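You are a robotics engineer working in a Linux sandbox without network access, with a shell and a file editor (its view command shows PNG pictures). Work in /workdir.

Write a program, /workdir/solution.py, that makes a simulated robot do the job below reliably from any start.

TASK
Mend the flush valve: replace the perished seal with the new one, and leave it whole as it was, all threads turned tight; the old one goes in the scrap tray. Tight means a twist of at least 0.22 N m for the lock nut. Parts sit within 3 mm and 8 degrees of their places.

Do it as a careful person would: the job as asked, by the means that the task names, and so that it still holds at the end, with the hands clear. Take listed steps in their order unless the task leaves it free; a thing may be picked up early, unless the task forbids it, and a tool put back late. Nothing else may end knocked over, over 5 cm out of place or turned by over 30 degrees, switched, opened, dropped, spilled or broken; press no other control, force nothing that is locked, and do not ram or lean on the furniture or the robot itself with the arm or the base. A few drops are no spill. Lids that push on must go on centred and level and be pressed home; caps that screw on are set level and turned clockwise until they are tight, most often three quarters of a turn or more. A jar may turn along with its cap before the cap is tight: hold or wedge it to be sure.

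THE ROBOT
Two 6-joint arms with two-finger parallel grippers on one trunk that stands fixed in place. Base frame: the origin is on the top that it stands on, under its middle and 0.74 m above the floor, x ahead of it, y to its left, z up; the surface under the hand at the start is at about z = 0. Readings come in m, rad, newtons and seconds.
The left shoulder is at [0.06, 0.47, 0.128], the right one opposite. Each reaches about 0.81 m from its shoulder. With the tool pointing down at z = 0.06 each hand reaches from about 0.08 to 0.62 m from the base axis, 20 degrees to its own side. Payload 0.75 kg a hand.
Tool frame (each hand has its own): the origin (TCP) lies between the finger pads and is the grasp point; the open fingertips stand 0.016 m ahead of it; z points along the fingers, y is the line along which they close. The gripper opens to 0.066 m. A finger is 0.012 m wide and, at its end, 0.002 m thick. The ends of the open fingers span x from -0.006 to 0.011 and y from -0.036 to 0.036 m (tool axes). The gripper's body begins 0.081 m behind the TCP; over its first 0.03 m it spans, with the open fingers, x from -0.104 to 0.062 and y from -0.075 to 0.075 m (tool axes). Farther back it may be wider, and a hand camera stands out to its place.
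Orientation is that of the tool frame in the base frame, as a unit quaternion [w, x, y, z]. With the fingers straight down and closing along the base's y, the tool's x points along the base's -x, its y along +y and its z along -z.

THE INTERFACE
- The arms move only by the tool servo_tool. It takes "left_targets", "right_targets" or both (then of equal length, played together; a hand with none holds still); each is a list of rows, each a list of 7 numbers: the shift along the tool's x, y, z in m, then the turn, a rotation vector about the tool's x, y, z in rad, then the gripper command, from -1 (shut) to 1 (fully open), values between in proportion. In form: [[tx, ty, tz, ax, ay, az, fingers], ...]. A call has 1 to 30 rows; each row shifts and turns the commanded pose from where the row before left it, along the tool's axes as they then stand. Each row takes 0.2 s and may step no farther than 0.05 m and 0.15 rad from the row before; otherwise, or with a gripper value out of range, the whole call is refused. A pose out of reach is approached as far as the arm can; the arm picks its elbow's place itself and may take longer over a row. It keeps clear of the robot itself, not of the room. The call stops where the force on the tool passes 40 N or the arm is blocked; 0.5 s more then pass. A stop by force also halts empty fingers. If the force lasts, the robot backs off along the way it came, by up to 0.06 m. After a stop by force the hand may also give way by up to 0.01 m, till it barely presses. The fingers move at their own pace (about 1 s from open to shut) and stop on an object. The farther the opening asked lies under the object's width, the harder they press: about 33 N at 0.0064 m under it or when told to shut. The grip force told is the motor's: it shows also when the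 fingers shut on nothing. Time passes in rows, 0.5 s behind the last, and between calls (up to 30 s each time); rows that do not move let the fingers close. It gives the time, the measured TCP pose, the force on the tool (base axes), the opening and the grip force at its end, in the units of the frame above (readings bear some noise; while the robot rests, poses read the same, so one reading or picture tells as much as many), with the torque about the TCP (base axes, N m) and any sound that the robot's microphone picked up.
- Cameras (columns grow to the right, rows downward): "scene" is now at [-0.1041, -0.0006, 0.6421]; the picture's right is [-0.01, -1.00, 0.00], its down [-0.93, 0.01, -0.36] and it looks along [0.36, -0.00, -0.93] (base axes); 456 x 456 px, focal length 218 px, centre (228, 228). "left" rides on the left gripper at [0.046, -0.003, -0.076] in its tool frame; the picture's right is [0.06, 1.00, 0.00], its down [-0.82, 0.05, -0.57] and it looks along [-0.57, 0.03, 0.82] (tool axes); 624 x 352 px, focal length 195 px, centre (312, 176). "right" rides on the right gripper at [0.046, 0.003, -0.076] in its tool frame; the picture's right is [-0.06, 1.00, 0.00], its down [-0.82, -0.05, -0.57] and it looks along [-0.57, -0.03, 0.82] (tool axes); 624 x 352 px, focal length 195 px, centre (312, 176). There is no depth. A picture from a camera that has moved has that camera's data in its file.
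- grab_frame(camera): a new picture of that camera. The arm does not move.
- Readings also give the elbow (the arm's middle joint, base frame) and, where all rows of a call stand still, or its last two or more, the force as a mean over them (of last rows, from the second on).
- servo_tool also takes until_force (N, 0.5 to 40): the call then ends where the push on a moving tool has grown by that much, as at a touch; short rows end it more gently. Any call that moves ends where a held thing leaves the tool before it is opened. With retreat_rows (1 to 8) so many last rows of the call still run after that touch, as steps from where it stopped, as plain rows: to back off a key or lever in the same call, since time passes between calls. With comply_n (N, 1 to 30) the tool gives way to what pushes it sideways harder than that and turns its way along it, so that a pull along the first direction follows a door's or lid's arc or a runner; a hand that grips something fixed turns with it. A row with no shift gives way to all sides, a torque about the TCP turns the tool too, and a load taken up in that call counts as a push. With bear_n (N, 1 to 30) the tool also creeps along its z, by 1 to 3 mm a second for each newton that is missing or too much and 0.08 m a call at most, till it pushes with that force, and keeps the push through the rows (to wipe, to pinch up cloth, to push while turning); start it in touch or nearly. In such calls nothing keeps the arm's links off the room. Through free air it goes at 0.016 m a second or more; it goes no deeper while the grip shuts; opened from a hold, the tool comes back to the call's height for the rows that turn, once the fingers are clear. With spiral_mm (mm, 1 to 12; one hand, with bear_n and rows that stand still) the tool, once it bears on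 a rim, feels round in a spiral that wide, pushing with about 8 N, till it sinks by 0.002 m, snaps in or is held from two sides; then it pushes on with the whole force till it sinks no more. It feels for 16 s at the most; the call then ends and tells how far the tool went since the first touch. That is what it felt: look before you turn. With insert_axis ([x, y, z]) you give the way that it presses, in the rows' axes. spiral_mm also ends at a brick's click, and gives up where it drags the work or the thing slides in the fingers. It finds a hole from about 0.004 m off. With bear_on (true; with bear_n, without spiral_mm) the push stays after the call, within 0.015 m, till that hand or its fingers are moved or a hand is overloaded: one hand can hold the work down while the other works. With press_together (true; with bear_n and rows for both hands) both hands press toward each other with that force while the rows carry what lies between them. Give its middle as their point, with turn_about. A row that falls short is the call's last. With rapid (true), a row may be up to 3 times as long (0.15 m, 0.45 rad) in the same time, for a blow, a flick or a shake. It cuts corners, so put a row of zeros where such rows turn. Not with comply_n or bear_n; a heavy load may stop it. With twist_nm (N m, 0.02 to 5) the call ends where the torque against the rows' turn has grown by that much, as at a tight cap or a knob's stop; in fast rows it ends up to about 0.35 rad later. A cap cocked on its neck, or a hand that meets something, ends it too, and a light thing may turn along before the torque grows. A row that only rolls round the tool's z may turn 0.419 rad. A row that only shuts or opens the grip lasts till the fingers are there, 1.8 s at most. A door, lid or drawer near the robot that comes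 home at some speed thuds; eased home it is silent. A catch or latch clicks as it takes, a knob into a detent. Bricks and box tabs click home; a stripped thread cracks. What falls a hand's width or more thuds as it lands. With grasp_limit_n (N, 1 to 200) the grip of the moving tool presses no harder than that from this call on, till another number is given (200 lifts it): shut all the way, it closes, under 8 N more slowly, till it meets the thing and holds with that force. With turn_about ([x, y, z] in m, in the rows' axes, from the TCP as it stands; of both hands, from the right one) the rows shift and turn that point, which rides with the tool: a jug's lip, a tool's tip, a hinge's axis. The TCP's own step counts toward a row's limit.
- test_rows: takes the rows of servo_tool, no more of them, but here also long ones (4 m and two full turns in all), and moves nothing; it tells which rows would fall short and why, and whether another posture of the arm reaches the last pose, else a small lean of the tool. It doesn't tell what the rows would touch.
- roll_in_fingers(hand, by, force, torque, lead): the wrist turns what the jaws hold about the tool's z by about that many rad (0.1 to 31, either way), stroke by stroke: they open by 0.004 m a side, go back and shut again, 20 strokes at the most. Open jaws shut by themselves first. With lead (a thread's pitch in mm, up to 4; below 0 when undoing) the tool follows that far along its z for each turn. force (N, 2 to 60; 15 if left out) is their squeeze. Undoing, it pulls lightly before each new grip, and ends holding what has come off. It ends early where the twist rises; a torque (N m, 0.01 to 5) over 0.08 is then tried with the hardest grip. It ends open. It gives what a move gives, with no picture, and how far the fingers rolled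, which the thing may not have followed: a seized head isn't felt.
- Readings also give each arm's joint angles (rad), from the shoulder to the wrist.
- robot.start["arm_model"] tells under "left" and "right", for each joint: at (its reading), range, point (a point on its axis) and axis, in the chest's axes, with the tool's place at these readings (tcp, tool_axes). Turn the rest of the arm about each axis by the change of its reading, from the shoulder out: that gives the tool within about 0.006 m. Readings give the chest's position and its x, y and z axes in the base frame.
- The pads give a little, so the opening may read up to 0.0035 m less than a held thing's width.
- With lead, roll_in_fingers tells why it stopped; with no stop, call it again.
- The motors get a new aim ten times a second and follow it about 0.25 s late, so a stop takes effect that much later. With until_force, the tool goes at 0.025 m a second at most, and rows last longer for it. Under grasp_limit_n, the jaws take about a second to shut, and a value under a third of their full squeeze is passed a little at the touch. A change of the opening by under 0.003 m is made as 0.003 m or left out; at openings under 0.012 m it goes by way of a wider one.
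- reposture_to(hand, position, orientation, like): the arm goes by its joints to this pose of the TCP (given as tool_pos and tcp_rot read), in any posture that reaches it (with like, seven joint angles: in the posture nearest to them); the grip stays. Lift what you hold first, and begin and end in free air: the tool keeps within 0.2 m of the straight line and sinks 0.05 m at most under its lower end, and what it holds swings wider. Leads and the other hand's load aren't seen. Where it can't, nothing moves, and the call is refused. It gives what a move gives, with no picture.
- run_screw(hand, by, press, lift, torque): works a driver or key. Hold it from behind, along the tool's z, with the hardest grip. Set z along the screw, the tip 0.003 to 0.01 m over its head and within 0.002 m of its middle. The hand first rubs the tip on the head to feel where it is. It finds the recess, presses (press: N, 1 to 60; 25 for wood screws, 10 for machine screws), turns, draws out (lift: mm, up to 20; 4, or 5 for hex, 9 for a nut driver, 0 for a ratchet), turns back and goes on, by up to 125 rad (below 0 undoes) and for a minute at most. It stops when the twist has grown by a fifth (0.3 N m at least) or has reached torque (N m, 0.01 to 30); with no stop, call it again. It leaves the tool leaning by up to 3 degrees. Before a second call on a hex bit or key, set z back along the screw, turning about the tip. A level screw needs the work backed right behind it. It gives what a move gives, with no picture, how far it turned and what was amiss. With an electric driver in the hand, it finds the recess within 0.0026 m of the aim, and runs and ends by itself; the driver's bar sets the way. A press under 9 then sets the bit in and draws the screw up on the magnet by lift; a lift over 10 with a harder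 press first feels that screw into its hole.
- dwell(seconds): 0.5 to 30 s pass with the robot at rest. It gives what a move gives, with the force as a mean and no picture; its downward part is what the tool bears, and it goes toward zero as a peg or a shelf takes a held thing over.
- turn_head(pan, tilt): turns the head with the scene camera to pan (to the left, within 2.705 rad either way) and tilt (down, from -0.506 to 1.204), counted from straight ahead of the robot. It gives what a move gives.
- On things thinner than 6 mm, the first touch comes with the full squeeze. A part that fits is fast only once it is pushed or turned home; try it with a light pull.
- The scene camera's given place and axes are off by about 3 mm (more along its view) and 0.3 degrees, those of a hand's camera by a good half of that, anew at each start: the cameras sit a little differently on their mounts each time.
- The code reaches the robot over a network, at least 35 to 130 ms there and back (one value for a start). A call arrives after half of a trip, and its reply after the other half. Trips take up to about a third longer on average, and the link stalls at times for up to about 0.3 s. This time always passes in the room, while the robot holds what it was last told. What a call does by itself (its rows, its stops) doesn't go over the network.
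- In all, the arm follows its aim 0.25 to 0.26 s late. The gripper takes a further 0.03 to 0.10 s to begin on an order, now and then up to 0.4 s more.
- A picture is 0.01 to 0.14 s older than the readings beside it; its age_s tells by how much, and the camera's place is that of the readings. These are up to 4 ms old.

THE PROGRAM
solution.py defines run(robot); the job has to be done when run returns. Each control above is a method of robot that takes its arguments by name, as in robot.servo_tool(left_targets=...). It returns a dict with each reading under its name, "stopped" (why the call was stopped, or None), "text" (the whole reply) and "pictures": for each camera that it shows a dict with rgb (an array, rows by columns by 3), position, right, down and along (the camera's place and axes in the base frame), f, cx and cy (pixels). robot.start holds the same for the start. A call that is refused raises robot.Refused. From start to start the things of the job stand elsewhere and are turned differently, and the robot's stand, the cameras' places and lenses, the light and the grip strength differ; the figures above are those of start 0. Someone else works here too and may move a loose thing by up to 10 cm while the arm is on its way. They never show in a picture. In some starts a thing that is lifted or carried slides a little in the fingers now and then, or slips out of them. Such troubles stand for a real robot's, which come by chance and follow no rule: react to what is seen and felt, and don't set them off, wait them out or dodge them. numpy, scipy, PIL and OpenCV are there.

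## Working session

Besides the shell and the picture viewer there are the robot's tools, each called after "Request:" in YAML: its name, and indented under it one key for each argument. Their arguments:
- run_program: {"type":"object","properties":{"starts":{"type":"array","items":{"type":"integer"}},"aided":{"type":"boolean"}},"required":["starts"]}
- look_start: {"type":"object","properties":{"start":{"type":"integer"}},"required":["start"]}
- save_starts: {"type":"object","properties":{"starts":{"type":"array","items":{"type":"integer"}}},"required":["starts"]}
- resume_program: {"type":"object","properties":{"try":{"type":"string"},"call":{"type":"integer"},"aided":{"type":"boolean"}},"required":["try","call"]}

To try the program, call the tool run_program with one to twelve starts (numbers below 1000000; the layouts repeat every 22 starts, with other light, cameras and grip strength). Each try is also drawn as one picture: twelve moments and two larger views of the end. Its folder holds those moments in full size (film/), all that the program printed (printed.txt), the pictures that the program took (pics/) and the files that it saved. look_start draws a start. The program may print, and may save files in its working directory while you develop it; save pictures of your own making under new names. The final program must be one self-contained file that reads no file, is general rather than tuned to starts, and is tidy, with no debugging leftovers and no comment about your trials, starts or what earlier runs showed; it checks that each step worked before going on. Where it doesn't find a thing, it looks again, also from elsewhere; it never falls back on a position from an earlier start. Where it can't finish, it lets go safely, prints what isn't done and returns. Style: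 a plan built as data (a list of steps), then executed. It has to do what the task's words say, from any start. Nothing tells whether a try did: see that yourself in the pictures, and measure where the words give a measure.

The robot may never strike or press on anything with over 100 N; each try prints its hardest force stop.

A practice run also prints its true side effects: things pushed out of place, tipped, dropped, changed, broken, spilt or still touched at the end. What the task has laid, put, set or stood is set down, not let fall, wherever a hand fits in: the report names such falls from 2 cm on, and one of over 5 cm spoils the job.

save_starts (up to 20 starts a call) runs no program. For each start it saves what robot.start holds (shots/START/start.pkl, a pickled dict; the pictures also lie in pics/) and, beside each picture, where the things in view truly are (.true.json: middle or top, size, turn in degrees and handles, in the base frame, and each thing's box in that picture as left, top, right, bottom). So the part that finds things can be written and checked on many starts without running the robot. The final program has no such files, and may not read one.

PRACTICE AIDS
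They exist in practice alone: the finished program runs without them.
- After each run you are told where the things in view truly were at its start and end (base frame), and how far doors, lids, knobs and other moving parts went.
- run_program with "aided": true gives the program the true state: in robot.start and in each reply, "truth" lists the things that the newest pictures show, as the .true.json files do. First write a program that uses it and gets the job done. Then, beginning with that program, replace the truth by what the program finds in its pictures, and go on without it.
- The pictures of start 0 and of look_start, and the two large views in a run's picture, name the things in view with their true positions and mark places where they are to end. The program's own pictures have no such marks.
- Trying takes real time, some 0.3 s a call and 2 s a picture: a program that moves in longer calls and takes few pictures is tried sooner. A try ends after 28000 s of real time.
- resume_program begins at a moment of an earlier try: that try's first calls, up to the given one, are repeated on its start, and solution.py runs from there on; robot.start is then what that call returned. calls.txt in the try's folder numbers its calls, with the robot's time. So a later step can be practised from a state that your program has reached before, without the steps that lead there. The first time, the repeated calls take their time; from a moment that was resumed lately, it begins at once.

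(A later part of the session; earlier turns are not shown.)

```bash
cd /workdir; cat src/g_bench.py src/z_dev.py; tail -30 solution.py | head -5
```

```text
# ---------------------------------------------------------------- the things on the table

SETTLED = spread(0.0015, 0.0002, 0.002, 3 * DEG)
SHIFTED = spread(0.005, 0.0002, 0.002, 8 * DEG)
TUMBLED = spread(0.005, 0.005, 4 * DEG, 4 * DEG)
ARM_BASES = [(x, y, radius, top) for x, y, _ in SHOULDERS.values() for radius, top in ((0.105, 0.02), (0.06, 0.16))]
LOW_THINGS = (0.0, 0.0, 9.0, 0.028)


class Bench:
    """Where the things are. `built` has the height of each part that is on the stand's rod,
    `room` the bare table around each cell at the start, and `peg` the place the new seal was taken from.
    """

    def __init__(self, belief):
        self.belief, self.anchors, self.play, self.room, self.peg = belief, {}, {}, None, None
        self.built = {name: PARTS[name].seat for name in ('old seal', 'tube', 'cage', 'float', 'head', 'nut')}

    def pose(self, name):
        if name in self.built:
            return self.pose('stand') @ Pose(self.built[name] * UP) + np.r_[self.play.get(name, (0, 0)), 0]
        return self.anchors[name].nudged(self.belief[name])

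    def lay(self, name, pose, doubt):
        self.forget(name)
        self.anchors[name] = pose
        self.belief.reset(name, doubt)

    def forget(self, name):
        for record in (self.built, self.anchors, self.play):
            record.pop(name, None)

    def stack(self, name):
        return [(SHAPES[name], 0.0)] + [(SHAPES[part], z) for part, z in self.built.items() if name == 'stand']

    def screens(self, name, height):
        """The rest of the valve, as it may hide a part that is at this height on the rod."""
        return [(Screen(shape.drums / MM), z - height) for shape, z in self.stack('stand') if shape is not SHAPES[name]]

    def sight(self, arm, view, name):
        """Measures a thing in a view from the hand. False if it isn't about where it is believed to be."""
        for moved in (False, True):
            if moved:
                self.belief.loosen(name, SHIFTED)
            guess = self.pose(name)
            slopes = {name: np.eye(6), **arm.slopes(guess.p)}
            prior = self.belief.doubt(slopes) + carried(arm.JITTER, guess.p - arm.tool().p)
            fit = (wide_fit if moved else Fit)(view, self.stack(name), guess, prior)
            if fit.overall > 0.65 and fit.surprise < (60 if moved and fit.overall > 0.85 else 30):
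                self.belief.learn(slopes, prior, fit)
                view.camera = arm.camera()
                if name == 'stand':
                    self.play = dict(zip(self.built, fit.shifts[1:]))
                return True
        return False

    def fit_on_rod(self, view, name):
        """The fit of a part near the height where it is believed to be, if the view shows it there."""
        shape = SHAPES[name]
        fit = Fit(view, [(shape, 0.0), *self.screens(name, self.built[name])], self.pose(name),
                  spread(shape.play + 0.0003, 0.002, 0.006, 0.05))
        return fit if fit.overall > 0.65 and fit.surprise < 50 and tinted(view, name, fit.pose) else None

    def gauge(self, view, name):
        """Measures how high a part is on the rod. False if the view doesn't show it there."""
        fit = self.fit_on_rod(view, name)
        if fit:
            self.built[name] = max(self.built[name] + fit.delta[2], PARTS[name].seat)
        return fit is not None

    def search_rod(self, view, name):
        """Believes a part to be on the rod if the valve's outline fits better with it, at some height, than without."""
        def evidence():
            fit = Fit(view, self.stack('stand'), self.pose('stand'), spread(0.001, 0.001, 0.003, 0.01))
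            return fit.count * (fit.overall - 0.67)

        self.forget(name)
        without, finds, part = evidence(), [], PARTS[name]
        for height in np.arange(part.seat, part.gates[0] + 0.001, 0.003):
            self.built[name] = height
            if self.gauge(view, name) and evidence() > without:
                finds.append((evidence() + 15 * self.home(name), self.built[name]))
        self.forget(name)
        if finds:
            self.built[name] = max(finds)[1]

    @staticmethod
    def ways_to_stand(view, name, area):
        """Guesses (pose, covariance, merit) for the stand or the tray, wherever the view shows its colour."""
        steps = (-0.02, 0.0, 0.02) if name == 'stand' else (0.0,)
        for place in patches(view, name, 0.06, 0.014, area)[:2]:
            for x, y, yaw in product(steps, steps, np.arange(-90, 90, 22.5) * DEG):
                yield upright(place + (x, y, 0), yaw), spread(0.008, 0.004, 0.015, 12 * DEG), 0.0

    def ways_to_lie(self, view, name, area):
        """The same for a part, which may also lean, lie on its side or be upside down, and be on the stand's plate."""
        shape = SHAPES[name]
        (radius, _, top), (neck, _, end) = shape.drums[[0, -1]]
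        ways = [(0.0, 1, 0.015), (0.3, 6, 0.1), (0.7, 8, 0.1)]
        ways += [(np.pi / 2 + np.arctan2(radius - neck, end - top), 12, 0.05)] * int(end > 0.01)
        ways += [(np.pi, 1, 0.015)] * (name in ('head', 'cage'))
        beyond = (abs(self.pose('stand').inverse().carry(CELLS)[..., :2]) - PLATE * MM).max(-1)
        levels = [(0.0, area & (beyond > 0.008 - 0.3 * end), 0.0), (PLATE_TOP, area & (beyond < 0.005), 0.0)]
        if name == 'new seal':
            levels += [(PEG_SHOULDER, area, 0.25) if self.peg is None else
                       (PEG_SHOULDER, area & (distances(self.peg) < 0.03), 0.0)]
        for (level, there, merit), (lean, headings, play) in product(levels, ways):
            middle = shape.rested(level * UP, turn([lean, 0, 0])).carry((end / 2 if headings > 1 else top) * UP)
            prior = spread(max(0.008, 0.2 * end * np.sin(lean)), 0.003, play, 0.18)
            for place, k in product(patches(view, name, radius, middle[2], there)[:4], range(headings)):
                guess = shape.rested(place + level * UP, turn(lean * toward(2 * np.pi * k / headings)))
                yield guess, carried(prior, -end / 2 * guess.R[:, 2]), merit - 0.1 * (lean > 0)

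    def area(self, name):
        """Where a thing can be: a part of the valve only on what was bare table, or by the stand or in the tray."""
        if name in ('stand', 'tray', 'new seal'):
            return np.ones(CELLS.shape[:2], bool)
        return (self.room > 0) | (distances(self.pose('stand').p) < 0.2) | (distances(self.pose('tray').p) < 0.09)

    def search(self, view, name, area=True):
        """Looks for a thing all over a view, and believes it to be where it fits best."""
        for other in self.anchors.keys() - {name}:
            for shape, z in self.stack(other):
                view.cover(self.pose(other) @ Pose(z * UP), shape.hulls())
        ways = self.ways_to_lie if name in PARTS else self.ways_to_stand
        finds = []
        for guess, prior, merit in ways(view, name, area & self.area(name)):
            fit = Fit(view, self.stack(name), guess, prior)
            overlap = likeness(view, name, fit.pose) if name in PARTS and fit.overall > 0.7 else 0.0
            if fit.overall > 0.7 and (overlap > 0.35 or name not in PARTS):
                merit += overlap + (fit.overall + fit.sharpness) / 2 + 0.12 * np.log(fit.count) - 0.005 * fit.surprise
                finds.append((merit, guess, fit.pose))
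                self.debug = max(getattr(self, 'debug', ()), (merit, fit.overall, fit.sharpness, overlap, fit.count))
        if not finds:
            return False
        _, guess, pose = max(finds, key=lambda find: find[0])
        if name == 'new seal' and guess.p[2] > PEG_SHOULDER - 0.001:
            self.peg = None
        if guess.lean() > 0:
            self.lay(name, pose, TUMBLED)
        else:
            yaw = self.pose(name).yaw() if name in PARTS and name in self.anchors else pose.yaw()
            self.lay(name, upright(flat(pose.p) + guess.p[2] * UP, yaw), SHIFTED)
        return True

    def home(self, name):
        return name in self.built and self.built[name] < PARTS[name].seat + 0.0025

    def ground(self, name):
        """The height of the wide, level surface under a part, which the fingertips have to stay above."""
        lowest = self.pose(name).carry(np.vstack(SHAPES[name].hulls()))[:, 2].min()
        return PLATE_TOP if abs(lowest - PLATE_TOP) < 0.005 else 0.0

    def in_tray(self, name):
        if name not in self.anchors:
            return False
        pose = self.pose('tray').inverse() @ self.pose(name)
        return (abs(pose.p) < (0.045, 0.03, 0.01)).all()

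    def posts(self, without=()):
        """Upright cylinders (x, y, radius, top) that enclose the round things and fence the square ones."""
        posts = ARM_BASES + ([] if self.peg is None else [(*self.peg[:2], 0.03, 0.036)])
        for name in [*self.anchors, *self.built]:
            if name in without or (name in self.built and ('stand' in without or 'stand' not in self.anchors)):
                continue
            pose = self.pose(name)
            for r, low, high in SHAPES[name].drums:
                for x, y, z in pose.carry(np.outer((low, high), UP)):
                    posts.append((x, y, r, z + r * np.sin(pose.lean()) + 0.002))
            for start, end in SHAPES[name].lines:
                posts += [(x, y, 0.004, z + 0.002) for x, y, z in pose.carry(np.linspace(start, end, 10))]
        return posts

    def free_spots(self, cost, room):
        """Bare places of the table with this much room, those whose cells cost least first."""
        cost = np.where(self.room < room, np.inf, cost - 0.6 * np.minimum(self.room, 0.09))
        for x, y, r, _ in self.posts():
            cost[distances((x, y)) < r + room] = np.inf
        while np.isfinite(cost.min()):
            spot = CELLS[np.unravel_index(cost.argmin(), cost.shape)]
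            cost[distances(spot) < 0.03] = np.inf
            yield spot


def clearance(balls, posts):
    posts = np.array(posts)
    aside = np.linalg.norm(balls[:, None, :2] - posts[:, :2], axis=2) - posts[:, 2]
    above = balls[:, None, 2] - posts[:, 3]
    return (np.hypot(np.maximum(aside, 0), np.maximum(above, 0)) - balls[:, 3:]).min()


# ================================================================ development harness (not part of the final program)
import sys, pickle, time, base64, zlib, traceback
np.set_printoptions(precision=1, suppress=True, linewidth=250)
TN = {'nut': 'lock nut', 'head': 'valve head', 'float': 'half-flush float', 'cage': 'valve cage', 'tube': 'lift tube', 'old seal': 'perished seal', 'new seal': 'new seal', 'stand': 'flush valve stand', 'tray': 'scrap tray'}
class Recorder:
    def __init__(s, robot, first=0):
        s.robot, s.start, s.n, s.log, s.last, s.truth = robot, robot.start, first, [], robot.start, {}
        s.Refused = robot.Refused
    def __getattr__(s, name):
        f = getattr(s.robot, name)
        def call(**kw):
            s.n += 1; r = f(**kw); s.last = r
            s.log.append((name, kw, {k: ({c: {a: b for a, b in p.items() if a != 'rgb'} for c, p in v.items()} if k == 'pictures' else v) for k, v in r.items()}))
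            if name == 'grab_frame' and r.get('truth'): s.truth = {t['name']: t for t in r['truth'] if 'centre' in t}
            if r.get('stopped'): say('STOPPED', r['stopped'])
            for h in ('left', 'right'):
                if name == 'servo_tool' and h + '_targets' in kw and r[h + '_grip_force'] < 15 and .033 * (kw[h + '_targets'][-1][6] + 1) < r[h + '_grip_width'] - .006: say('EASED', h, r[h + '_grip_width'], r[h + '_grip_force'])
            for l in r.get('text', '').split('\n'):
                if 'sound' in l or 'hear' in l or 'microphone' in l: say('SOUND', l)
            return r
        return call
REC = None; SNAPS = {}
_print = print
def print(*a):
    if not globals().get('OFFLINE'):
        with open('log.txt', 'a') as f: _print(*a, file=f)
    if globals().get('OFFLINE') or not str(a[0]).startswith('['): _print(*a)
def say(*a): print('[%d %.0fs]' % (REC.n, REC.last.get('time_s', -1)), *a)
def truth(name):
    t = REC.truth.get(TN[name])
    return '' if t is None else 'T(%d %d %d y%d t%d)' % (*(np.array(t['centre'][:2]) * 1e3).round(), round(t['foot_top_z'][0] * 1e3), t['yaw'], t['tilt'])
LASTFIT = []
_fit = Fit.__init__
def _f(s, *a):
    _fit(s, *a); LASTFIT.append(s); del LASTFIT[:-4]
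Fit.__init__ = _f
def fs(f=None): f = f or LASTFIT[-1]; return 'ov%.2f sh%.2f su%.0f n%d' % (f.overall, f.sharpness, f.surprise, f.debug[0].count if hasattr(f, 'debug') else 0)
def ps(p): return '%s y%.0f t%.1f' % (p.p * 1e3, p.yaw() / DEG, p.lean() / DEG)
def hook(cls, name, after, before=None):
    f = getattr(cls, name)
    def g(s, *a, **k):
        b = before(s, *a, **k) if before else None
        r = f(s, *a, **k); after(s, r, b, *a, **k); return r
    setattr(cls, name, g)
hook(Bench, 'sight', lambda s, r, b, arm, view, name: say('  sight', name, r, fs(), 'moved', (s.pose(name).p - arm.tool().p - b) * 1e3, ps(s.pose(name)), truth(name)), lambda s, arm, view, name: s.pose(name).p - arm.tool().p)
hook(Bench, 'search_rod', lambda s, r, b, view, name: say('  search_rod', name, s.built.get(name), truth(name)))
hook(Bench, 'gauge', lambda s, r, b, view, name: sys._getframe(2).f_code.co_name == 'search_rod' or say('  gauge', name, r, fs(), 'z %.1f -> %.1f' % (b * 1e3, s.built[name] * 1e3), truth(name)), lambda s, view, name: s.built[name])
hook(Bench, 'search', lambda s, r, b, view, name, *a: say('  search', name, r, ps(s.pose(name)) + ' m%.2f ov%.2f sh%.2f li%.2f n%d' % s.__dict__.pop('debug') if r else '', truth(name)))
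hook(Arm, 'measure_load', lambda s, r, b, view, stack: say('  load', s.held, fs(s.debug), 'grip', s.grip().p * 1e3, s.grip().R[:2, 2] / DEG, ps(s.load()), truth(s.held)))
hook(Arm, 'settle', lambda s, r, b, goal, tip=(0, 0, 0), within=0: say('  settle', REC.n - b[0], 'calls', b[1], '->', (s.tool().carry(np.array(tip)) - goal.carry(np.array(tip))) * 1e3, 'lean', s.tool().minus(goal)[3:] * 1e3), lambda s, goal, tip=(0, 0, 0), within=0: (REC.n, (s.tool().carry(np.array(tip)) - goal.carry(np.array(tip))) * 1e3))
hook(Arm, 'take', lambda s, r, b, name, pose, tilt=0, hardest=0: say('  take', name, 'tilt %.0f' % (tilt / DEG), 'w', s.width, 'gf', s.squeeze, 'F', s.force, 'T', s.torque * 100))
hook(Arm, 'move', lambda s, r, b, *poses, **k: say('  move%s' % ('*' if k.get('touching') else ''), poses[-1].p * 1e3, 'miss', (s.tool().p - poses[-1].p) * 1e3, 'F', s.force, 'foot %.1f' % (s.load().p[2] * 1e3) if s.held else ''))
hook(Arm, 'roll', lambda s, r, b, angle, **k: say('  roll %.3f' % angle, k, 'got %.3f' % (s.roll_angle() - b), 'F', s.force, 'T', s.torque * 100, 'w', s.width) if s.held else None, lambda s, *a, **k: s.roll_angle())
hook(Arm, 'find_mount', lambda s, r, b: say('mount', s.hand, fs(), s.camera_seat.p * 1e3))
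def freeze(o):
    if isinstance(o, (Pose, Belief, Bench, Arm, Chain, _Job)): return ('OBJ', type(o).__name__, {k: freeze(v) for k, v in o.__dict__.items() if k not in ('robot', 'arms', 'debug') and not (k == 'belief' and not isinstance(o, Bench))})
    if isinstance(o, dict): return {k: freeze(v) for k, v in o.items()}
    if isinstance(o, np.ndarray) and o.size > 20000: return o.astype(np.float16)
    return o
def thaw(o):
    if isinstance(o, tuple) and len(o) == 3 and isinstance(o[0], str) and o[0] == 'OBJ':
        x = object.__new__(globals()[o[1]]); x.__dict__.update({k: thaw(v) for k, v in o[2].items()}); return x
    if isinstance(o, dict): return {k: thaw(v) for k, v in o.items()}
    if isinstance(o, np.ndarray) and o.dtype == np.float16: return o.astype(np.float32)
    return o
def dump():
    if not globals().get('OFFLINE'): pickle.dump(dict(log=REC.log, snaps=SNAPS, start=REC.start), open('rec.pkl', 'wb'))
_carry_out, _run, _Job = carry_out, run, Job
def carry_out(job, step):
    index = FULL.index(step)
    SNAPS.setdefault(index, (REC.n, zlib.compress(pickle.dumps(freeze(job))))); dump()
    say('STEP', index, step.aim, 'real %.0f' % (time.time() - T0), 'offsets', job.bench.belief['right', 'offset'] * 1e3)
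    if globals().get('BEFORE'): BEFORE(job, index)
    return _carry_out(job, step)
_recover = Job.recover
def _rec(job, name):
    key = 100 + len([k for k in SNAPS if k >= 100]); SNAPS[key] = (REC.n, zlib.compress(pickle.dumps(freeze(job)))); dump()
    say('RECOVER', name, 'snapshot', key); return _recover(job, name)
Job.recover = _rec
FULL = list(PLAN)
def run(robot):
    global REC, T0, Job
    T0 = time.time(); resume = globals().get('RESUME'); first = 0
    REC = Recorder(robot, resume[1] if resume else 0)
    if resume:
        first = resume[0]; job = thaw(pickle.loads(zlib.decompress(base64.b64decode(resume[2])))); job.robot = REC; job.arms = job.right, job.left
        for a in job.arms: a.robot, a.belief = REC, job.bench.belief; job.__dict__.setdefault('tilts_tried', set())
        Job = lambda r: job
    PLAN[:] = FULL[first:globals().get('LAST', 99)]
    try:
        if resume and resume[3]:
            try: job.recover(PLAN[0].thing)
            except Trouble as t: say('TROUBLE', t)
        _run(REC)
    except Exception: print(traceback.format_exc())
    finally:
        PLAN[:] = FULL; Job = _Job; say('END real %.0f' % (time.time() - T0)); dump()
if globals().get('JOINTLOG'):
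    hook(Arm, 'follow', lambda s, r, b, goals, touching=False, **k: say('     follow travel', (goals[-1] - b[0]) * 1e3, 'miss', (s.q - goals[-1]) * 1e3, 'aimed', (s.aim - goals[-1]) * 1e3, 'middle', b[1] * 1e3), lambda s, *a, **k: (s.q, s.middle))
# dev only: lets parts fall at a random row of their carrying, to practise the recovery
_send, _take = Arm.send, Arm.take
D = {}
def take(arm, name, *a, **k):
    if D.get('rec') is not REC: D.clear(); D.update(rec=REC, rng=np.random.default_rng(int(REC.start['pictures']['scene']['rgb'][::9, ::9].astype(int).sum()) + SEED), done=set())
```

Request:
run_program:
  starts: [12,20,2,7,14,16]
  aided: true

```text
start 12: the program ran to its end; ended at 938 s after 613 calls; force stops 0; side effects: wr valve seat was pushed out of place; picture: runs/021_start12/film.png
truly, at the start (base frame, m): new seal middle [0.205, 0.111, 0.026], turned 126.0 degrees; valve cage middle [0.135, -0.1, 0.074], turned 90.0 degrees; half-flush float middle [0.135, -0.1, 0.126], turned 90.0 degrees; valve head middle [0.135, -0.1, 0.163], turned 90.0 degrees; lock nut middle [0.135, -0.1, 0.18], turned 90.0 degrees; scrap tray top [0.188, 0.266, 0.003], turned 100.0 degrees; seal peg middle [0.205, 0.111, 0.018], turned 126.0 degrees; flush valve stand middle [0.135, -0.1, 0.094], turned 90.0 degrees; scrap tray middle [0.188, 0.266, 0.014], turned 100.0 degrees; spare peg middle [0.02, 0.32, 0.018], turned 90.0 degrees
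truly, at the end (base frame, m): new seal middle [0.166, -0.164, 0.058], turned 93.0 degrees; lift tube middle [0.167, -0.164, 0.111], turned -95.0 degrees; valve cage middle [0.166, -0.163, 0.074], turned 34.0 degrees; half-flush float middle [0.167, -0.163, 0.126], turned 42.0 degrees; valve head middle [0.424, -0.233, 0.01], turned 49.0 degrees; lock nut middle [0.264, -0.255, 0.007], turned 91.0 degrees; perished seal middle [0.186, 0.267, 0.005], turned 147.0 degrees; scrap tray top [0.188, 0.268, 0.003], turned 100.0 degrees; filter mat middle [0.33, -0.52, 0.008], turned 93.0 degrees; scrap tray middle [0.188, 0.268, 0.014], turned 100.0 degrees; flush valve stand middle [0.166, -0.164, 0.094], turned 36.0 degrees; spare peg middle [0.02, 0.32, 0.018], turned 90.0 degrees
While trying to put on the tube: the tube does not go down the rod.
While trying to put on the tube: the tube sticks on the rod.
While trying to put on the tube: the tube is not where it was.
While trying to put on the tube: something is in the way of the tube.
While trying to put on the float: the float was dropped for practice.
While trying to put on the head: the head was not found.
While trying to put on the head: the head was not found.
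While trying to put on the head: the head was not found.
While trying to put on the head: the head was not found.
While trying to put on the head: the head was not found.
While trying to put on the head: the head was not found.
Not done: put on the head; screw the nut on tight.

start 20: the program ran to its end; ended at 474 s after 331 calls; force stops 1, the hardest at 40 N; side effects: none; picture: runs/021_start20/film.png
truly, at the start (base frame, m): new seal middle [0.11, 0.129, 0.026], turned 122.0 degrees; valve cage middle [0.135, -0.1, 0.074], turned 90.0 degrees; half-flush float middle [0.135, -0.1, 0.126], turned 90.0 degrees; valve head middle [0.135, -0.1, 0.163], turned 90.0 degrees; lock nut middle [0.135, -0.1, 0.18], turned 90.0 degrees; scrap tray top [0.207, 0.271, 0.003], turned 92.0 degrees; flush valve stand middle [0.135, -0.1, 0.094], turned 90.0 degrees; seal peg middle [0.11, 0.129, 0.018], turned 122.0 degrees; scrap tray middle [0.207, 0.271, 0.014], turned 92.0 degrees; spare peg middle [0.02, 0.32, 0.018], turned 90.0 degrees
truly, at the end (base frame, m): new seal middle [0.135, -0.101, 0.058], turned 145.0 degrees; lift tube middle [0.176, -0.298, 0.02], turned -12.0 degrees; valve cage middle [0.281, -0.337, 0.04], turned 43.0 degrees; half-flush float middle [0.364, -0.233, 0.012], turned 50.0 degrees; valve head middle [0.278, -0.241, 0.01], turned 60.0 degrees; lock nut middle [0.225, -0.283, 0.007], turned 100.0 degrees; perished seal middle [0.207, 0.273, 0.005], turned 177.0 degrees; scrap tray top [0.207, 0.273, 0.003], turned 92.0 degrees; filter mat middle [0.33, -0.52, 0.008], turned 93.0 degrees; scrap tray middle [0.207, 0.273, 0.014], turned 92.0 degrees; spare peg middle [0.02, 0.32, 0.018], turned 90.0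 degrees
While trying to put the old seal in the scrap tray: the old seal was dropped for practice.
While trying to put the old seal in the scrap tray: the old seal was dropped for practice.
While trying to put on the new seal: the new seal was dropped for practice.
While trying to put on the tube: the right hand cannot get there.
While trying to put on the tube: the tube slipped out of the fingers.
While trying to put on the tube: the tube was dropped for practice.
While trying to put on the tube: the right hand cannot get at the tube.
While trying to put on the tube: the right hand cannot get at the tube.
While trying to put on the tube: the right hand cannot get at the tube.
Not done: put on the tube; put on the cage; put on the float; put on the head; screw the nut on tight.

start 2: the program ran to its end; ended at 1087 s after 671 calls; force stops 1, the hardest at 44 N; side effects: none; picture: runs/021_start2/film.png
truly, at the start (base frame, m): new seal middle [0.144, 0.075, 0.026], turned 104.0 degrees; valve cage middle [0.035, -0.15, 0.074], turned 90.0 degrees; half-flush float middle [0.035, -0.15, 0.126], turned 90.0 degrees; valve head middle [0.035, -0.15, 0.163], turned 90.0 degrees; lock nut middle [0.035, -0.15, 0.18], turned 90.0 degrees; scrap tray top [0.082, 0.203, 0.003], turned 99.0 degrees; filter mat middle [0.23, -0.57, 0.008], turned 93.0 degrees; flush valve stand middle [0.035, -0.15, 0.094], turned 90.0 degrees
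truly, at the end (base frame, m): new seal middle [0.035, -0.15, 0.058], turned 115.0 degrees; lift tube middle [0.035, -0.15, 0.111], turned -2.0 degrees; valve cage middle [0.036, -0.15, 0.074], turned 32.0 degrees; half-flush float middle [0.034, -0.151, 0.126], turned 90.0 degrees; valve head middle [0.035, -0.15, 0.163], turned 93.0 degrees; lock nut middle [0.033, -0.145, 0.19], turned -41.0 degrees; perished seal middle [0.081, 0.187, 0.005], turned -41.0 degrees; scrap tray top [0.081, 0.196, 0.003], turned 100.0 degrees; filter mat middle [0.23, -0.57, 0.008], turned 93.0 degrees; scrap tray middle [0.081, 0.196, 0.014], turned 100.0 degrees
While trying to put the old seal in the scrap tray: the old seal was dropped for practice.
While trying to put the old seal in the scrap tray: the old seal was dropped for practice.
While trying to put the old seal in the scrap tray: the fingers do not get round the old seal.
While trying to put on the new seal: the new seal was dropped for practice.
While trying to put on the tube: the tube was dropped for practice.
While trying to put on the cage: the cage was dropped for practice.
While trying to put on the head: the head was dropped for practice.
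While trying to screw the nut on tight: the nut was dropped for practice.
While trying to screw the nut on tight: the nut was not found.
While trying to screw the nut on tight: the nut was not found.
While trying to screw the nut on tight: the nut was not found.
While trying to screw the nut on tight: the nut was not found.
While trying to screw the nut on tight: the nut was not found.
Not done: screw the nut on tight.

start 7: the program ran to its end; ended at 704 s after 488 calls; force stops 2, the hardest at 43 N; side effects: none; picture: runs/021_start7/film.png
truly, at the start (base frame, m): new seal middle [0.156, -0.064, 0.026], turned 80.0 degrees; valve cage middle [0.035, -0.15, 0.074], turned 90.0 degrees; half-flush float middle [0.035, -0.15, 0.126], turned 90.0 degrees; valve head middle [0.035, -0.15, 0.163], turned 90.0 degrees; lock nut middle [0.035, -0.15, 0.18], turned 90.0 degrees; scrap tray top [0.166, 0.156, 0.003], turned 82.0 degrees; filter mat middle [0.23, -0.57, 0.008], turned 93.0 degrees; flush valve stand middle [0.035, -0.15, 0.094], turned 90.0 degrees
truly, at the end (base frame, m): new seal middle [0.035, -0.151, 0.058], turned 110.0 degrees; valve cage middle [0.036, -0.15, 0.074], turned 94.0 degrees; half-flush float middle [0.033, -0.15, 0.126], turned 95.0 degrees; valve head middle [0.035, -0.15, 0.163], turned 91.0 degrees; lock nut middle [0.035, -0.15, 0.18], turned -63.0 degrees; perished seal middle [0.159, 0.143, 0.005], turned 148.0 degrees; scrap tray top [0.161, 0.142, 0.003], turned 84.0 degrees; filter mat middle [0.23, -0.57, 0.008], turned 93.0 degrees; scrap tray middle [0.161, 0.142, 0.014], turned 84.0 degrees
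While trying to put the old seal in the scrap tray: the old seal was dropped for practice.
While trying to put the old seal in the scrap tray: the old seal was dropped for practice.
While trying to put on the new seal: the new seal was dropped for practice.
While trying to put on the tube: the tube was dropped for practice.
While trying to put on the cage: the cage was dropped for practice.
While trying to put on the float: the float was dropped for practice.
While trying to screw the nut on tight: the nut was dropped for practice.
The valve has its new seal and its nut is tight; the old seal is in the scrap tray.

start 14: the program ran to its end; ended at 904 s after 492 calls; force stops 0; side effects: wr cage on the floor; picture: runs/021_start14/film.png
truly, at the start (base frame, m): new seal middle [0.14, 0.015, 0.026], turned 98.0 degrees; valve cage middle [0.035, -0.15, 0.074], turned 90.0 degrees; half-flush float middle [0.035, -0.15, 0.126], turned 90.0 degrees; valve head middle [0.035, -0.15, 0.163], turned 90.0 degrees; lock nut middle [0.035, -0.15, 0.18], turned 90.0 degrees; scrap tray top [0.144, 0.216, 0.003], turned 93.0 degrees; filter mat middle [0.23, -0.57, 0.008], turned 93.0 degrees; scrap tray middle [0.144, 0.216, 0.014], turned 93.0 degrees
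truly, at the end (base frame, m): new seal middle [0.034, -0.15, 0.058], turned 112.0 degrees; lift tube middle [0.035, -0.149, 0.111], turned 96.0 degrees; valve cage middle [1.09, 0.167, -0.7], turned 103.0 degrees; half-flush float middle [0.273, -0.372, 0.012], turned 111.0 degrees; valve head middle [0.281, -0.285, 0.01], turned 112.0 degrees; lock nut middle [0.206, -0.285, 0.007], turned 70.0 degrees; perished seal middle [0.143, 0.22, 0.005], turned 127.0 degrees; scrap tray top [0.143, 0.221, 0.003], turned 93.0 degrees; filter mat middle [0.23, -0.57, 0.008], turned 93.0 degrees; scrap tray middle [0.143, 0.221, 0.014], turned 93.0 degrees
While trying to put the old seal in the scrap tray: the old seal was dropped for practice.
While trying to put on the tube: the tube was dropped for practice.
While trying to put on the cage: the cage was dropped for practice.
While trying to put on the cage: the cage was not found.
While trying to put on the cage: the cage was not found.
While trying to put on the cage: the cage was not found.
While trying to put on the cage: the cage was not found.
While trying to put on the cage: the cage was not found.
Not done: put on the cage; put on the float; put on the head; screw the nut on tight.

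start 16: the program ran to its end; ended at 584 s after 389 calls; force stops 1, the hardest at 41 N; side effects: none; picture: runs/021_start16/film.png
truly, at the start (base frame, m): new seal middle [0.171, -0.062, 0.026], turned 89.0 degrees; valve cage middle [0.035, -0.15, 0.074], turned 90.0 degrees; half-flush float middle [0.035, -0.15, 0.126], turned 90.0 degrees; valve head middle [0.035, -0.15, 0.163], turned 90.0 degrees; lock nut middle [0.035, -0.15, 0.18], turned 90.0 degrees; scrap tray top [0.095, 0.199, 0.003], turned 94.0 degrees; filter mat middle [0.23, -0.57, 0.008], turned 93.0 degrees
truly, at the end (base frame, m): new seal middle [0.035, -0.15, 0.058], turned 110.0 degrees; lift tube middle [0.034, -0.15, 0.111], turned 81.0 degrees; valve cage middle [0.292, -0.595, 0.035], turned -21.0 degrees; half-flush float middle [0.283, -0.371, 0.012], turned 110.0 degrees; valve head middle [0.286, -0.284, 0.01], turned 111.0 degrees; lock nut middle [0.211, -0.282, 0.007], turned 67.0 degrees; perished seal middle [0.095, 0.199, 0.005], turned 122.0 degrees; scrap tray top [0.095, 0.199, 0.003], turned 94.0 degrees; filter mat middle [0.197, -0.561, 0.008], turned 114.0 degrees; scrap tray middle [0.095, 0.199, 0.014], turned 94.0 degrees
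While trying to put the old seal in the scrap tray: the old seal was dropped for practice.
While trying to put on the tube: the tube was dropped for practice.
While trying to put on the cage: the cage was dropped for practice.
While trying to put on the cage: the right hand met something on its way.
While trying to put on the cage: the cage is not where it was.
While trying to put on the cage: the fingers missed the cage.
While trying to put on the cage: the fingers missed the cage.
While trying to put on the cage: the fingers missed the cage.
Not done: put on the cage; put on the float; put on the head; screw the nut on tight.
```

```bash
cd /workdir; grep -n "STEP\|While\|DROPPED\|STOPPED\|RECOVER" runs/021_start12/log.txt | cut -c1-160; awk '/STEP 9 /,/RECOVER tube snapshot 101/' runs/021_start12/log.txt | cut -c1-200 | head -120
```

```text
3:[0 0s] STEP 0 find the stand real 0 offsets [ 0.  0. 10.  0.  0.  0.]
7:[4 -1s] STEP 1 find the new seal real 57 offsets [ 0.  0. 10.  0.  0.  0.]
9:[6 -1s] STEP 2 find the tray real 132 offsets [ 0.  0. 10.  0.  0.  0.]
11:[8 -1s] STEP 3 unscrew the nut and take it off real 144 offsets [ 0.  0. 10.  0.  0.  0.]
90:[111 -1s] STEP 4 take off the head real 937 offsets [ -7.2  -0.8  10.5  -2.4  16.  -10. ]
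109:[129 -1s] STEP 5 take off the float real 1016 offsets [ -7.8  -1.3   8.9  -1.7  17.9 -19.8]
128:[148 -1s] STEP 6 take off the cage real 1092 offsets [ -8.6  -1.    8.3  -0.2  18.3 -21.4]
147:[166 -1s] STEP 7 take off the tube real 1186 offsets [ -9.7  -0.8   6.9   1.3  20.2 -26.7]
167:[186 -1s] STEP 8 put the old seal in the scrap tray real 1283 offsets [-10.   -1.4   7.4   1.6  19.  -33.4]
222:[238 318s] STEP 9 put on the new seal real 1505 offsets [-2.9  2.1  7.2  1.2 18.6 17.9]
258:[271 -1s] STEP 10 put on the tube real 1632 offsets [-2.8  0.4  6.8  1.  18.4 17.3]
301:While trying to put on the tube: the tube does not go down the rod.
302:[313 420s] RECOVER tube snapshot 100
305:While trying to put on the tube: the tube sticks on the rod.
306:[317 424s] RECOVER tube snapshot 101
316:While trying to put on the tube: the tube is not where it was.
317:[327 -1s] RECOVER tube snapshot 102
335:While trying to put on the tube: something is in the way of the tube.
336:[347 478s] RECOVER tube snapshot 103
375:[383 -1s] STEP 11 put on the cage real 2308 offsets [-2.5 -1.7  5.7  2.  17.1 15.3]
400:[405 -1s] STEP 12 put on the float real 2403 offsets [-2.7 -1.6  5.9  2.3 17.  15.9]
415:[418 573s] DROPPED float from [ 171.4 -174.7  231.5] ['g', 'thread_on', 'put_on']
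416:While trying to put on the float: the float was dropped for practice.
417:[418 573s] RECOVER float snapshot 104
449:[453 -1s] STEP 13 put on the head real 2620 offsets [-2.6 -1.4  6.8  2.4 17.6 14.9]
477:While trying to put on the head: the head was not found.
478:[483 -1s] RECOVER head snapshot 105
498:While trying to put on the head: the head was not found.
499:[506 -1s] RECOVER head snapshot 106
519:While trying to put on the head: the head was not found.
520:[529 -1s] RECOVER head snapshot 107
540:While trying to put on the head: the head was not found.
541:[552 -1s] RECOVER head snapshot 108
568:While trying to put on the head: the head was not found.
569:[582 -1s] RECOVER head snapshot 109
596:While trying to put on the head: the head was not found.
[238 318s] STEP 9 put on the new seal real 1505 offsets [-2.9  2.1  7.2  1.2 18.6 17.9]
[239 324s]   move [209.9 107.6  74.9] miss [-10.1   0.3  -7.4] F [ -7.1 -15.1  -1.1] 
[240 -1s]   sight new seal True ov0.95 sh0.81 su1 n105 moved [-0.5  0.7  1.1] [202.8 111.9  23.8] y0 t0.0 T(205 111 24 y126 t0)
[241 326s]   move [209.4 108.2  75. ] miss [ 2.1 -0.9 -8.3] F [ 8.6 16.5 -0.9] 
[242 -1s]   sight new seal True ov0.82 sh0.71 su1 n105 moved [-0.1 -0.1  0.5] [202.7 111.8  23.8] y-0 t0.0 T(205 111 24 y126 t0)
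[243 326s]   move [209.4 108.1  55. ] miss [1.2 0.2 0.6] F [4.2 5.7 1.4] 
[244 -1s]   sight new seal True ov0.83 sh0.70 su2 n105 moved [0.2 0.3 0.2] [202.9 112.   23.9] y0 t0.1 T(205 111 24 y126 t0)
[245 328s]   move [209.6 108.3  30. ] miss [-0.1  0.4  6.1] F [0.6 2.  2.2] 
[246 -1s]   sight new seal True ov0.77 sh0.68 su6 n105 moved [-0.5 -0.2  0.2] [202.6 111.8  23.8] y1 t0.0 T(205 111 24 y126 t0)
[247 329s]   move [209.3 108.1  30. ] miss [-1.2  0.4 -0.4] F [ -8.4 -14.7  -0.2] 
[249 330s]   move [209.3 108.1  30. ] miss [-0.2  0.1 -5.1] F [ 6.9 13.  -1.1] 
[250 331s]   move [209.3 108.1  30. ] miss [-1.2 -1.8 -4.6] F [ 6.5 11.2 -1.3] 
[251 332s]   move [209.3 108.1  30. ] miss [0.3 1.  3.9] F [-2.7 -5.2 -1.9] 
[252 333s]   move [209.3 108.1  30. ] miss [-0.   0.8  2.3] F [-0.9 -0.8  1.1] 
[252 333s]   settle 6 calls [0.3 0.6 5.9] -> [-0.   0.8  2.3] lean [ 2.2 -0.4  0.3]
[253 334s]   take new seal tilt 42 w 0.0567 gf 30.0 F [5.2 9.6 1.1] T [-11.   5.   2.]
[254 336s]   move [209.4 109.2  62.3] miss [ 0.7 -1.1 -4.2] F [ 0.1 -0.4 -4.9] foot 49.7
[255 -1s]   load new seal ov1.00 sh0.83 su2 n90 grip [-0.2  0.2 11.4] [37.   0.5] [203.6 111.9  49.5] y1 t2.0 T(205 112 51 y126 t0)
[256 339s]   move [ 213.7 -114.8  219. ] miss [ 0.4 -1.6  2.8] F [5.5 8.5 1.6] foot 213.0
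[257 -1s]   load new seal ov1.00 sh0.90 su3 n90 grip [-0.2  0.2 11.5] [36.5  0.3] [ 207.  -114.6  212.9] y18 t1.1 T(208 -115 211 y144 t2)
[257 -1s]   sight stand True ov0.98 sh0.42 su1 n121 moved [0.2 0.1 0.2] [132.5 -98.5   0.2] y-0 t0.2 T(135 -100 0 y90 t0)
[258 341s]   move [ 140.  -100.4  219.2] miss [-1.3  1.5  1.1] F [4.6 7.  1.5] foot 211.3
[259 342s]   move [ 140.  -100.4  202.2] miss [-0.4 -0.8  1. ] F [-0.8  1.6  3.2] foot 194.1
[260 -1s]   load new seal ov1.00 sh0.87 su3 n90 grip [-0.3  0.2 11.7] [36.6  0.1] [132.7 -99.6 193.9] y19 t0.8 T(135 -101 192 y144 t3)
[261 343s]   settle 1 calls [-0.3 -0.8  1.8] -> [ 0.4 -0.6  1.5] lean [-0.5 -1.6 -3.5]
[262 344s]   move* [ 139.9 -100.4  191.4] miss [-0.5  0.3 -0.6] F [0.9 0.2 3.2] foot 181.6
[263 345s]   move [ 139.9 -100.4  181.4] miss [-0.6 -0.  -0. ] F [0.6 2.1 2.5] foot 172.1
[264 -1s]   load new seal ov0.96 sh0.85 su3 n90 grip [-0.3  0.2 11.5] [36.5  0.1] [132.4 -98.8 172.3] y18 t0.7 T(134 -100 170 y144 t3)
[264 -1s]   settle 0 calls [-0.6 -0.1  1.1] -> [-0.6 -0.1  1.1] lean [0. 0. 0.]
[265 346s]   move* [ 139.8 -100.4  170.3] miss [-0.2  0.2 -0.3] F [1.  1.3 2.5] foot 160.8
[266 349s]   move* [ 139.7 -100.3  135.1] miss [-0.4 -0.4  0. ] F [1.2 1.1 3. ] foot 126.0
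[267 351s]   move* [ 139.6 -100.3  100.3] miss [ 0.3  0.9 -2.1] F [-0.1  1.5  1.8] foot 89.1
[268 353s]   move* [ 139.5 -100.2   63.6] miss [ 0.2 -0.7  2. ] F [1.8 0.3 4.9] foot 56.4
[270 356s]   move [ 139.7 -100.9   85.5] miss [ 0.2 -0.9 -1.8] F [-1.8 -1.  -5.7] 
[271 -1s]   sight stand True ov0.97 sh0.63 su0 n376 moved [0.2 0.3 0.2] [132.6 -98.2   0.2] y-0 t0.2 T(135 -100 0 y90 t0)
[271 -1s]   gauge new seal True ov0.85 sh0.64 su0 n81 z 56.4 -> 56.4 T(135 -100 56 y144 t0)
[271 -1s] STEP 10 put on the tube real 1632 offsets [-2.8  0.4  6.8  1.  18.4 17.3]
[272 361s]   move [ 374.7 -304.9  133.9] miss [-1.2  0.9 -1.4] F [0.4 0.4 3.6] 
[273 -1s]   sight tube True ov0.91 sh0.61 su2 n160 moved [-0.4  0.3 -0.7] [ 374.5 -304.8   -0.2] y-49 t0.1 T(378 -304 0 y38 t0)
[274 362s]   move [ 374.6 -304.7  113.8] miss [ 0.7 -0.8  1.4] F [ 1.3 -0.6  3.1] 
[275 -1s]   sight tube True ov0.86 sh0.58 su4 n160 moved [ 0.6 -0.2  0. ] [ 374.7 -304.9   -0.2] y-49 t0.1 T(378 -304 0 y38 t0)
[276 363s]   move [ 374.8 -304.8   88.8] miss [0.7 1.2 1. ] F [ 1.  -0.2  3.4] 
[277 -1s]   sight tube True ov0.88 sh0.57 su5 n162 moved [-0.2  0.7 -0. ] [ 374.6 -304.7   -0.2] y-49 t0.1 T(378 -304 0 y38 t0)
[279 365s]   settle 2 calls [0.8 0.6 1. ] -> [ 0.  -0.2  0.3] lean [-1.3  3.4 -4.4]
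[280 366s]   take tube tilt 0 w 0.0254 gf 28.2 F [-5.9 -3.4  0.5] T [ 4. -3. -1.]
[281 368s]   move [ 374.7 -304.1  119.6] miss [ 0.5 -0.5 -1.7] F [-0.2  0.3 -4.1] foot 28.1
[282 -1s]   load tube ov0.89 sh0.57 su1 n131 grip [-0.1 -0.1 91. ] [-0.1  0.1] [ 374.2 -305.1   26.9] y-49 t0.9 T(377 -304 27 y39 t1)
[283 373s]   move [ 165.5 -129.5  301.3] miss [-1.7 -4.4 -0.4] F [-1.6 -7.2 -6.8] foot 209.9
[284 -1s]   load tube ov0.94 sh0.49 su1 n131 grip [-0.2 -0.  90.8] [-0.   0.1] [ 165.6 -134.7  210.1] y-121 t1.1 T(165 -134 210 y-33 t1)
[284 -1s]   sight stand True ov0.94 sh0.52 su3 n354 moved [ 0.  -0.6 -0.6] [132.8 -98.3   0.2] y-0 t0.2 T(135 -100 0 y90 t0)
[285 374s]   move [133.  -98.8 300.9] miss [ 0.2 -0.7 -1.3] F [-0.8 -8.9 -6.2] foot 208.9
[286 375s]   move [132.9 -98.2 283.9] miss [0.6 1.9 0.9] F [2.7 8.6 5. ] foot 194.1
[287 -1s]   load tube ov0.90 sh0.55 su0 n130 grip [-0.  -0.1 90.4] [0.  0.1] [133.7 -96.4 194.5] y-120 t0.2 T(134 -97 193 y-32 t1)
[288 376s]   move [132.9 -98.8 282.6] miss [-0.4  1.7  0. ] F [0.9 9.2 3.9] foot 192.3
[289 377s]   settle 2 calls [0.6 2.5 2.3] -> [0.5 0.1 0.1] lean [-5.6 -2.9  1.2]
[290 378s]   move* [132.6 -98.2 271.1] miss [-0.8  1.5 -0.3] F [1.5 8.6 3.6] foot 180.4
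[291 381s]   move* [133.  -97.7 236. ] miss [-2.9 -1.  22.9] F [-0.3  3.7 22.3] foot 168.7
[292 -1s]   load tube ov0.92 sh0.55 su12 n130 grip [-2.8 -2.1 90.5] [1.7 1.5] [131.3 -97.3 168.4] y-120 t1.0 T(133 -99 167 y-31 t1)
[293 383s]   move* [ 131.9 -100.2  251.6] miss [-1.4 -1.2  6.8] F [-0.4  5.4  7.8] foot 168.0
[294 385s]   move* [ 133.7 -101.2  251.6] miss [-0.1 -1.3  7.1] F [0.8 5.5 8.8] foot 168.2
[295 386s]   move* [ 131.3 -101.1  251.6] miss [-0.9 -1.3  7.1] F [1.4 4.  9.4] foot 168.3
[296 388s]   move* [ 132.5 -104.6  251.5] miss [ 0.1 -0.1  1.3] F [1.3 8.  2.9] foot 162.4
[297 390s]   move* [ 131.5 -104.9  218. ] miss [-0.9  0.1 13.3] F [ 2.3  2.8 12.1] foot 141.2
[298 -1s]   load tube ov0.89 sh0.56 su12 n127 grip [-5.4 -3.4 89.2] [3.6 2.5] [133.3 -97.8 142.1] y-121 t4.4 T(134 -102 139 y-31 t4)
[299 393s]   move* [ 130.4 -105.7  223.9] miss [0.6 0.5 7.3] F [1.5 8.6 8.8] foot 142.3
[300 394s]   move* [ 131.3 -108.2  223.7] miss [-0.6  2.2  6.9] F [ 0.9 11.   7.6] foot 142.0
[301 396s]   move* [ 129.6 -111.3  223.4] miss [0.9 1.8 8.1] F [ 3.3 10.8  8.6] foot 143.3
[302 397s]   move* [ 129.8 -116.5  222.9] miss [0.5 3.6 8.8] F [ 1.9  7.5 11.5] foot 144.1
[303 399s]   move* [ 130.2 -118.5  222.3] miss [-0.   3.9  9.4] F [-0.9  6.4 12.3] foot 144.8
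[304 401s]   move* [ 128.5 -123.3  221.6] miss [ 2.   4.4 10.6] F [ 3.1  6.9 15.1] foot 146.3
[305 402s]   move* [ 130.3 -127.1  220.7] miss [ 1.5  5.2 11.1] F [ 2.7  7.1 15. ] foot 146.9
[306 404s]   move* [ 126.2 -129.9  219.6] miss [ 3.8  5.  12.5] F [ 4.5  7.  16.7] foot 148.7
[307 406s]   move* [ 125.5 -137.8  218.1] miss [ 1.1  4.3 15.1] F [ 2.1  5.3 19.2] foot 151.7
[308 408s]   move* [ 126.9 -138.   216.3] miss [ 3.3  3.9 15.6] F [ 1.7  4.9 15.8] foot 152.7
[309 410s]   move* [ 121.9 -144.4  214. ] miss [ 3.2  6.  19.3] F [ 5.4  4.9 17.4] foot 156.7
[310 412s]   move* [ 125.  -150.6  211.4] miss [ 4.3  5.9 20.6] F [ 2.9  6.2 18.7] foot 158.9
[311 414s]   move* [ 120.8 -152.9  208. ] miss [ 4.4  7.4 24.9] F [ 3.8  3.3 21. ] foot 164.2
[312 417s]   move* [ 118.5 -163.7  203.4] miss [ 5.3  8.  29.7] F [ 2.9  1.1 24. ] foot 170.3
[313 420s]   move* [ 119.1 -167.9  197.6] miss [ 6.2  6.7 34.9] F [ 3.5  0.6 26. ] foot 176.9
While trying to put on the tube: the tube does not go down the rod.
[313 420s] RECOVER tube snapshot 100
[314 -1s]   load tube ov0.18 sh0.09 su5 n144 grip [-5.4 -3.4 89.2] [3.6 2.5] [139.3 -92.4 176.9] y-152 t51.2 T(135 -159 142 y-82 t13)
[316 423s]   move [ 119.2 -167.6  252.7] miss [ -0.3  -5.7 -18.3] F [  3.5   1.9 -17.3] foot 175.2
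While trying to put on the tube: the tube sticks on the rod.
[317 424s] RECOVER tube snapshot 101
```

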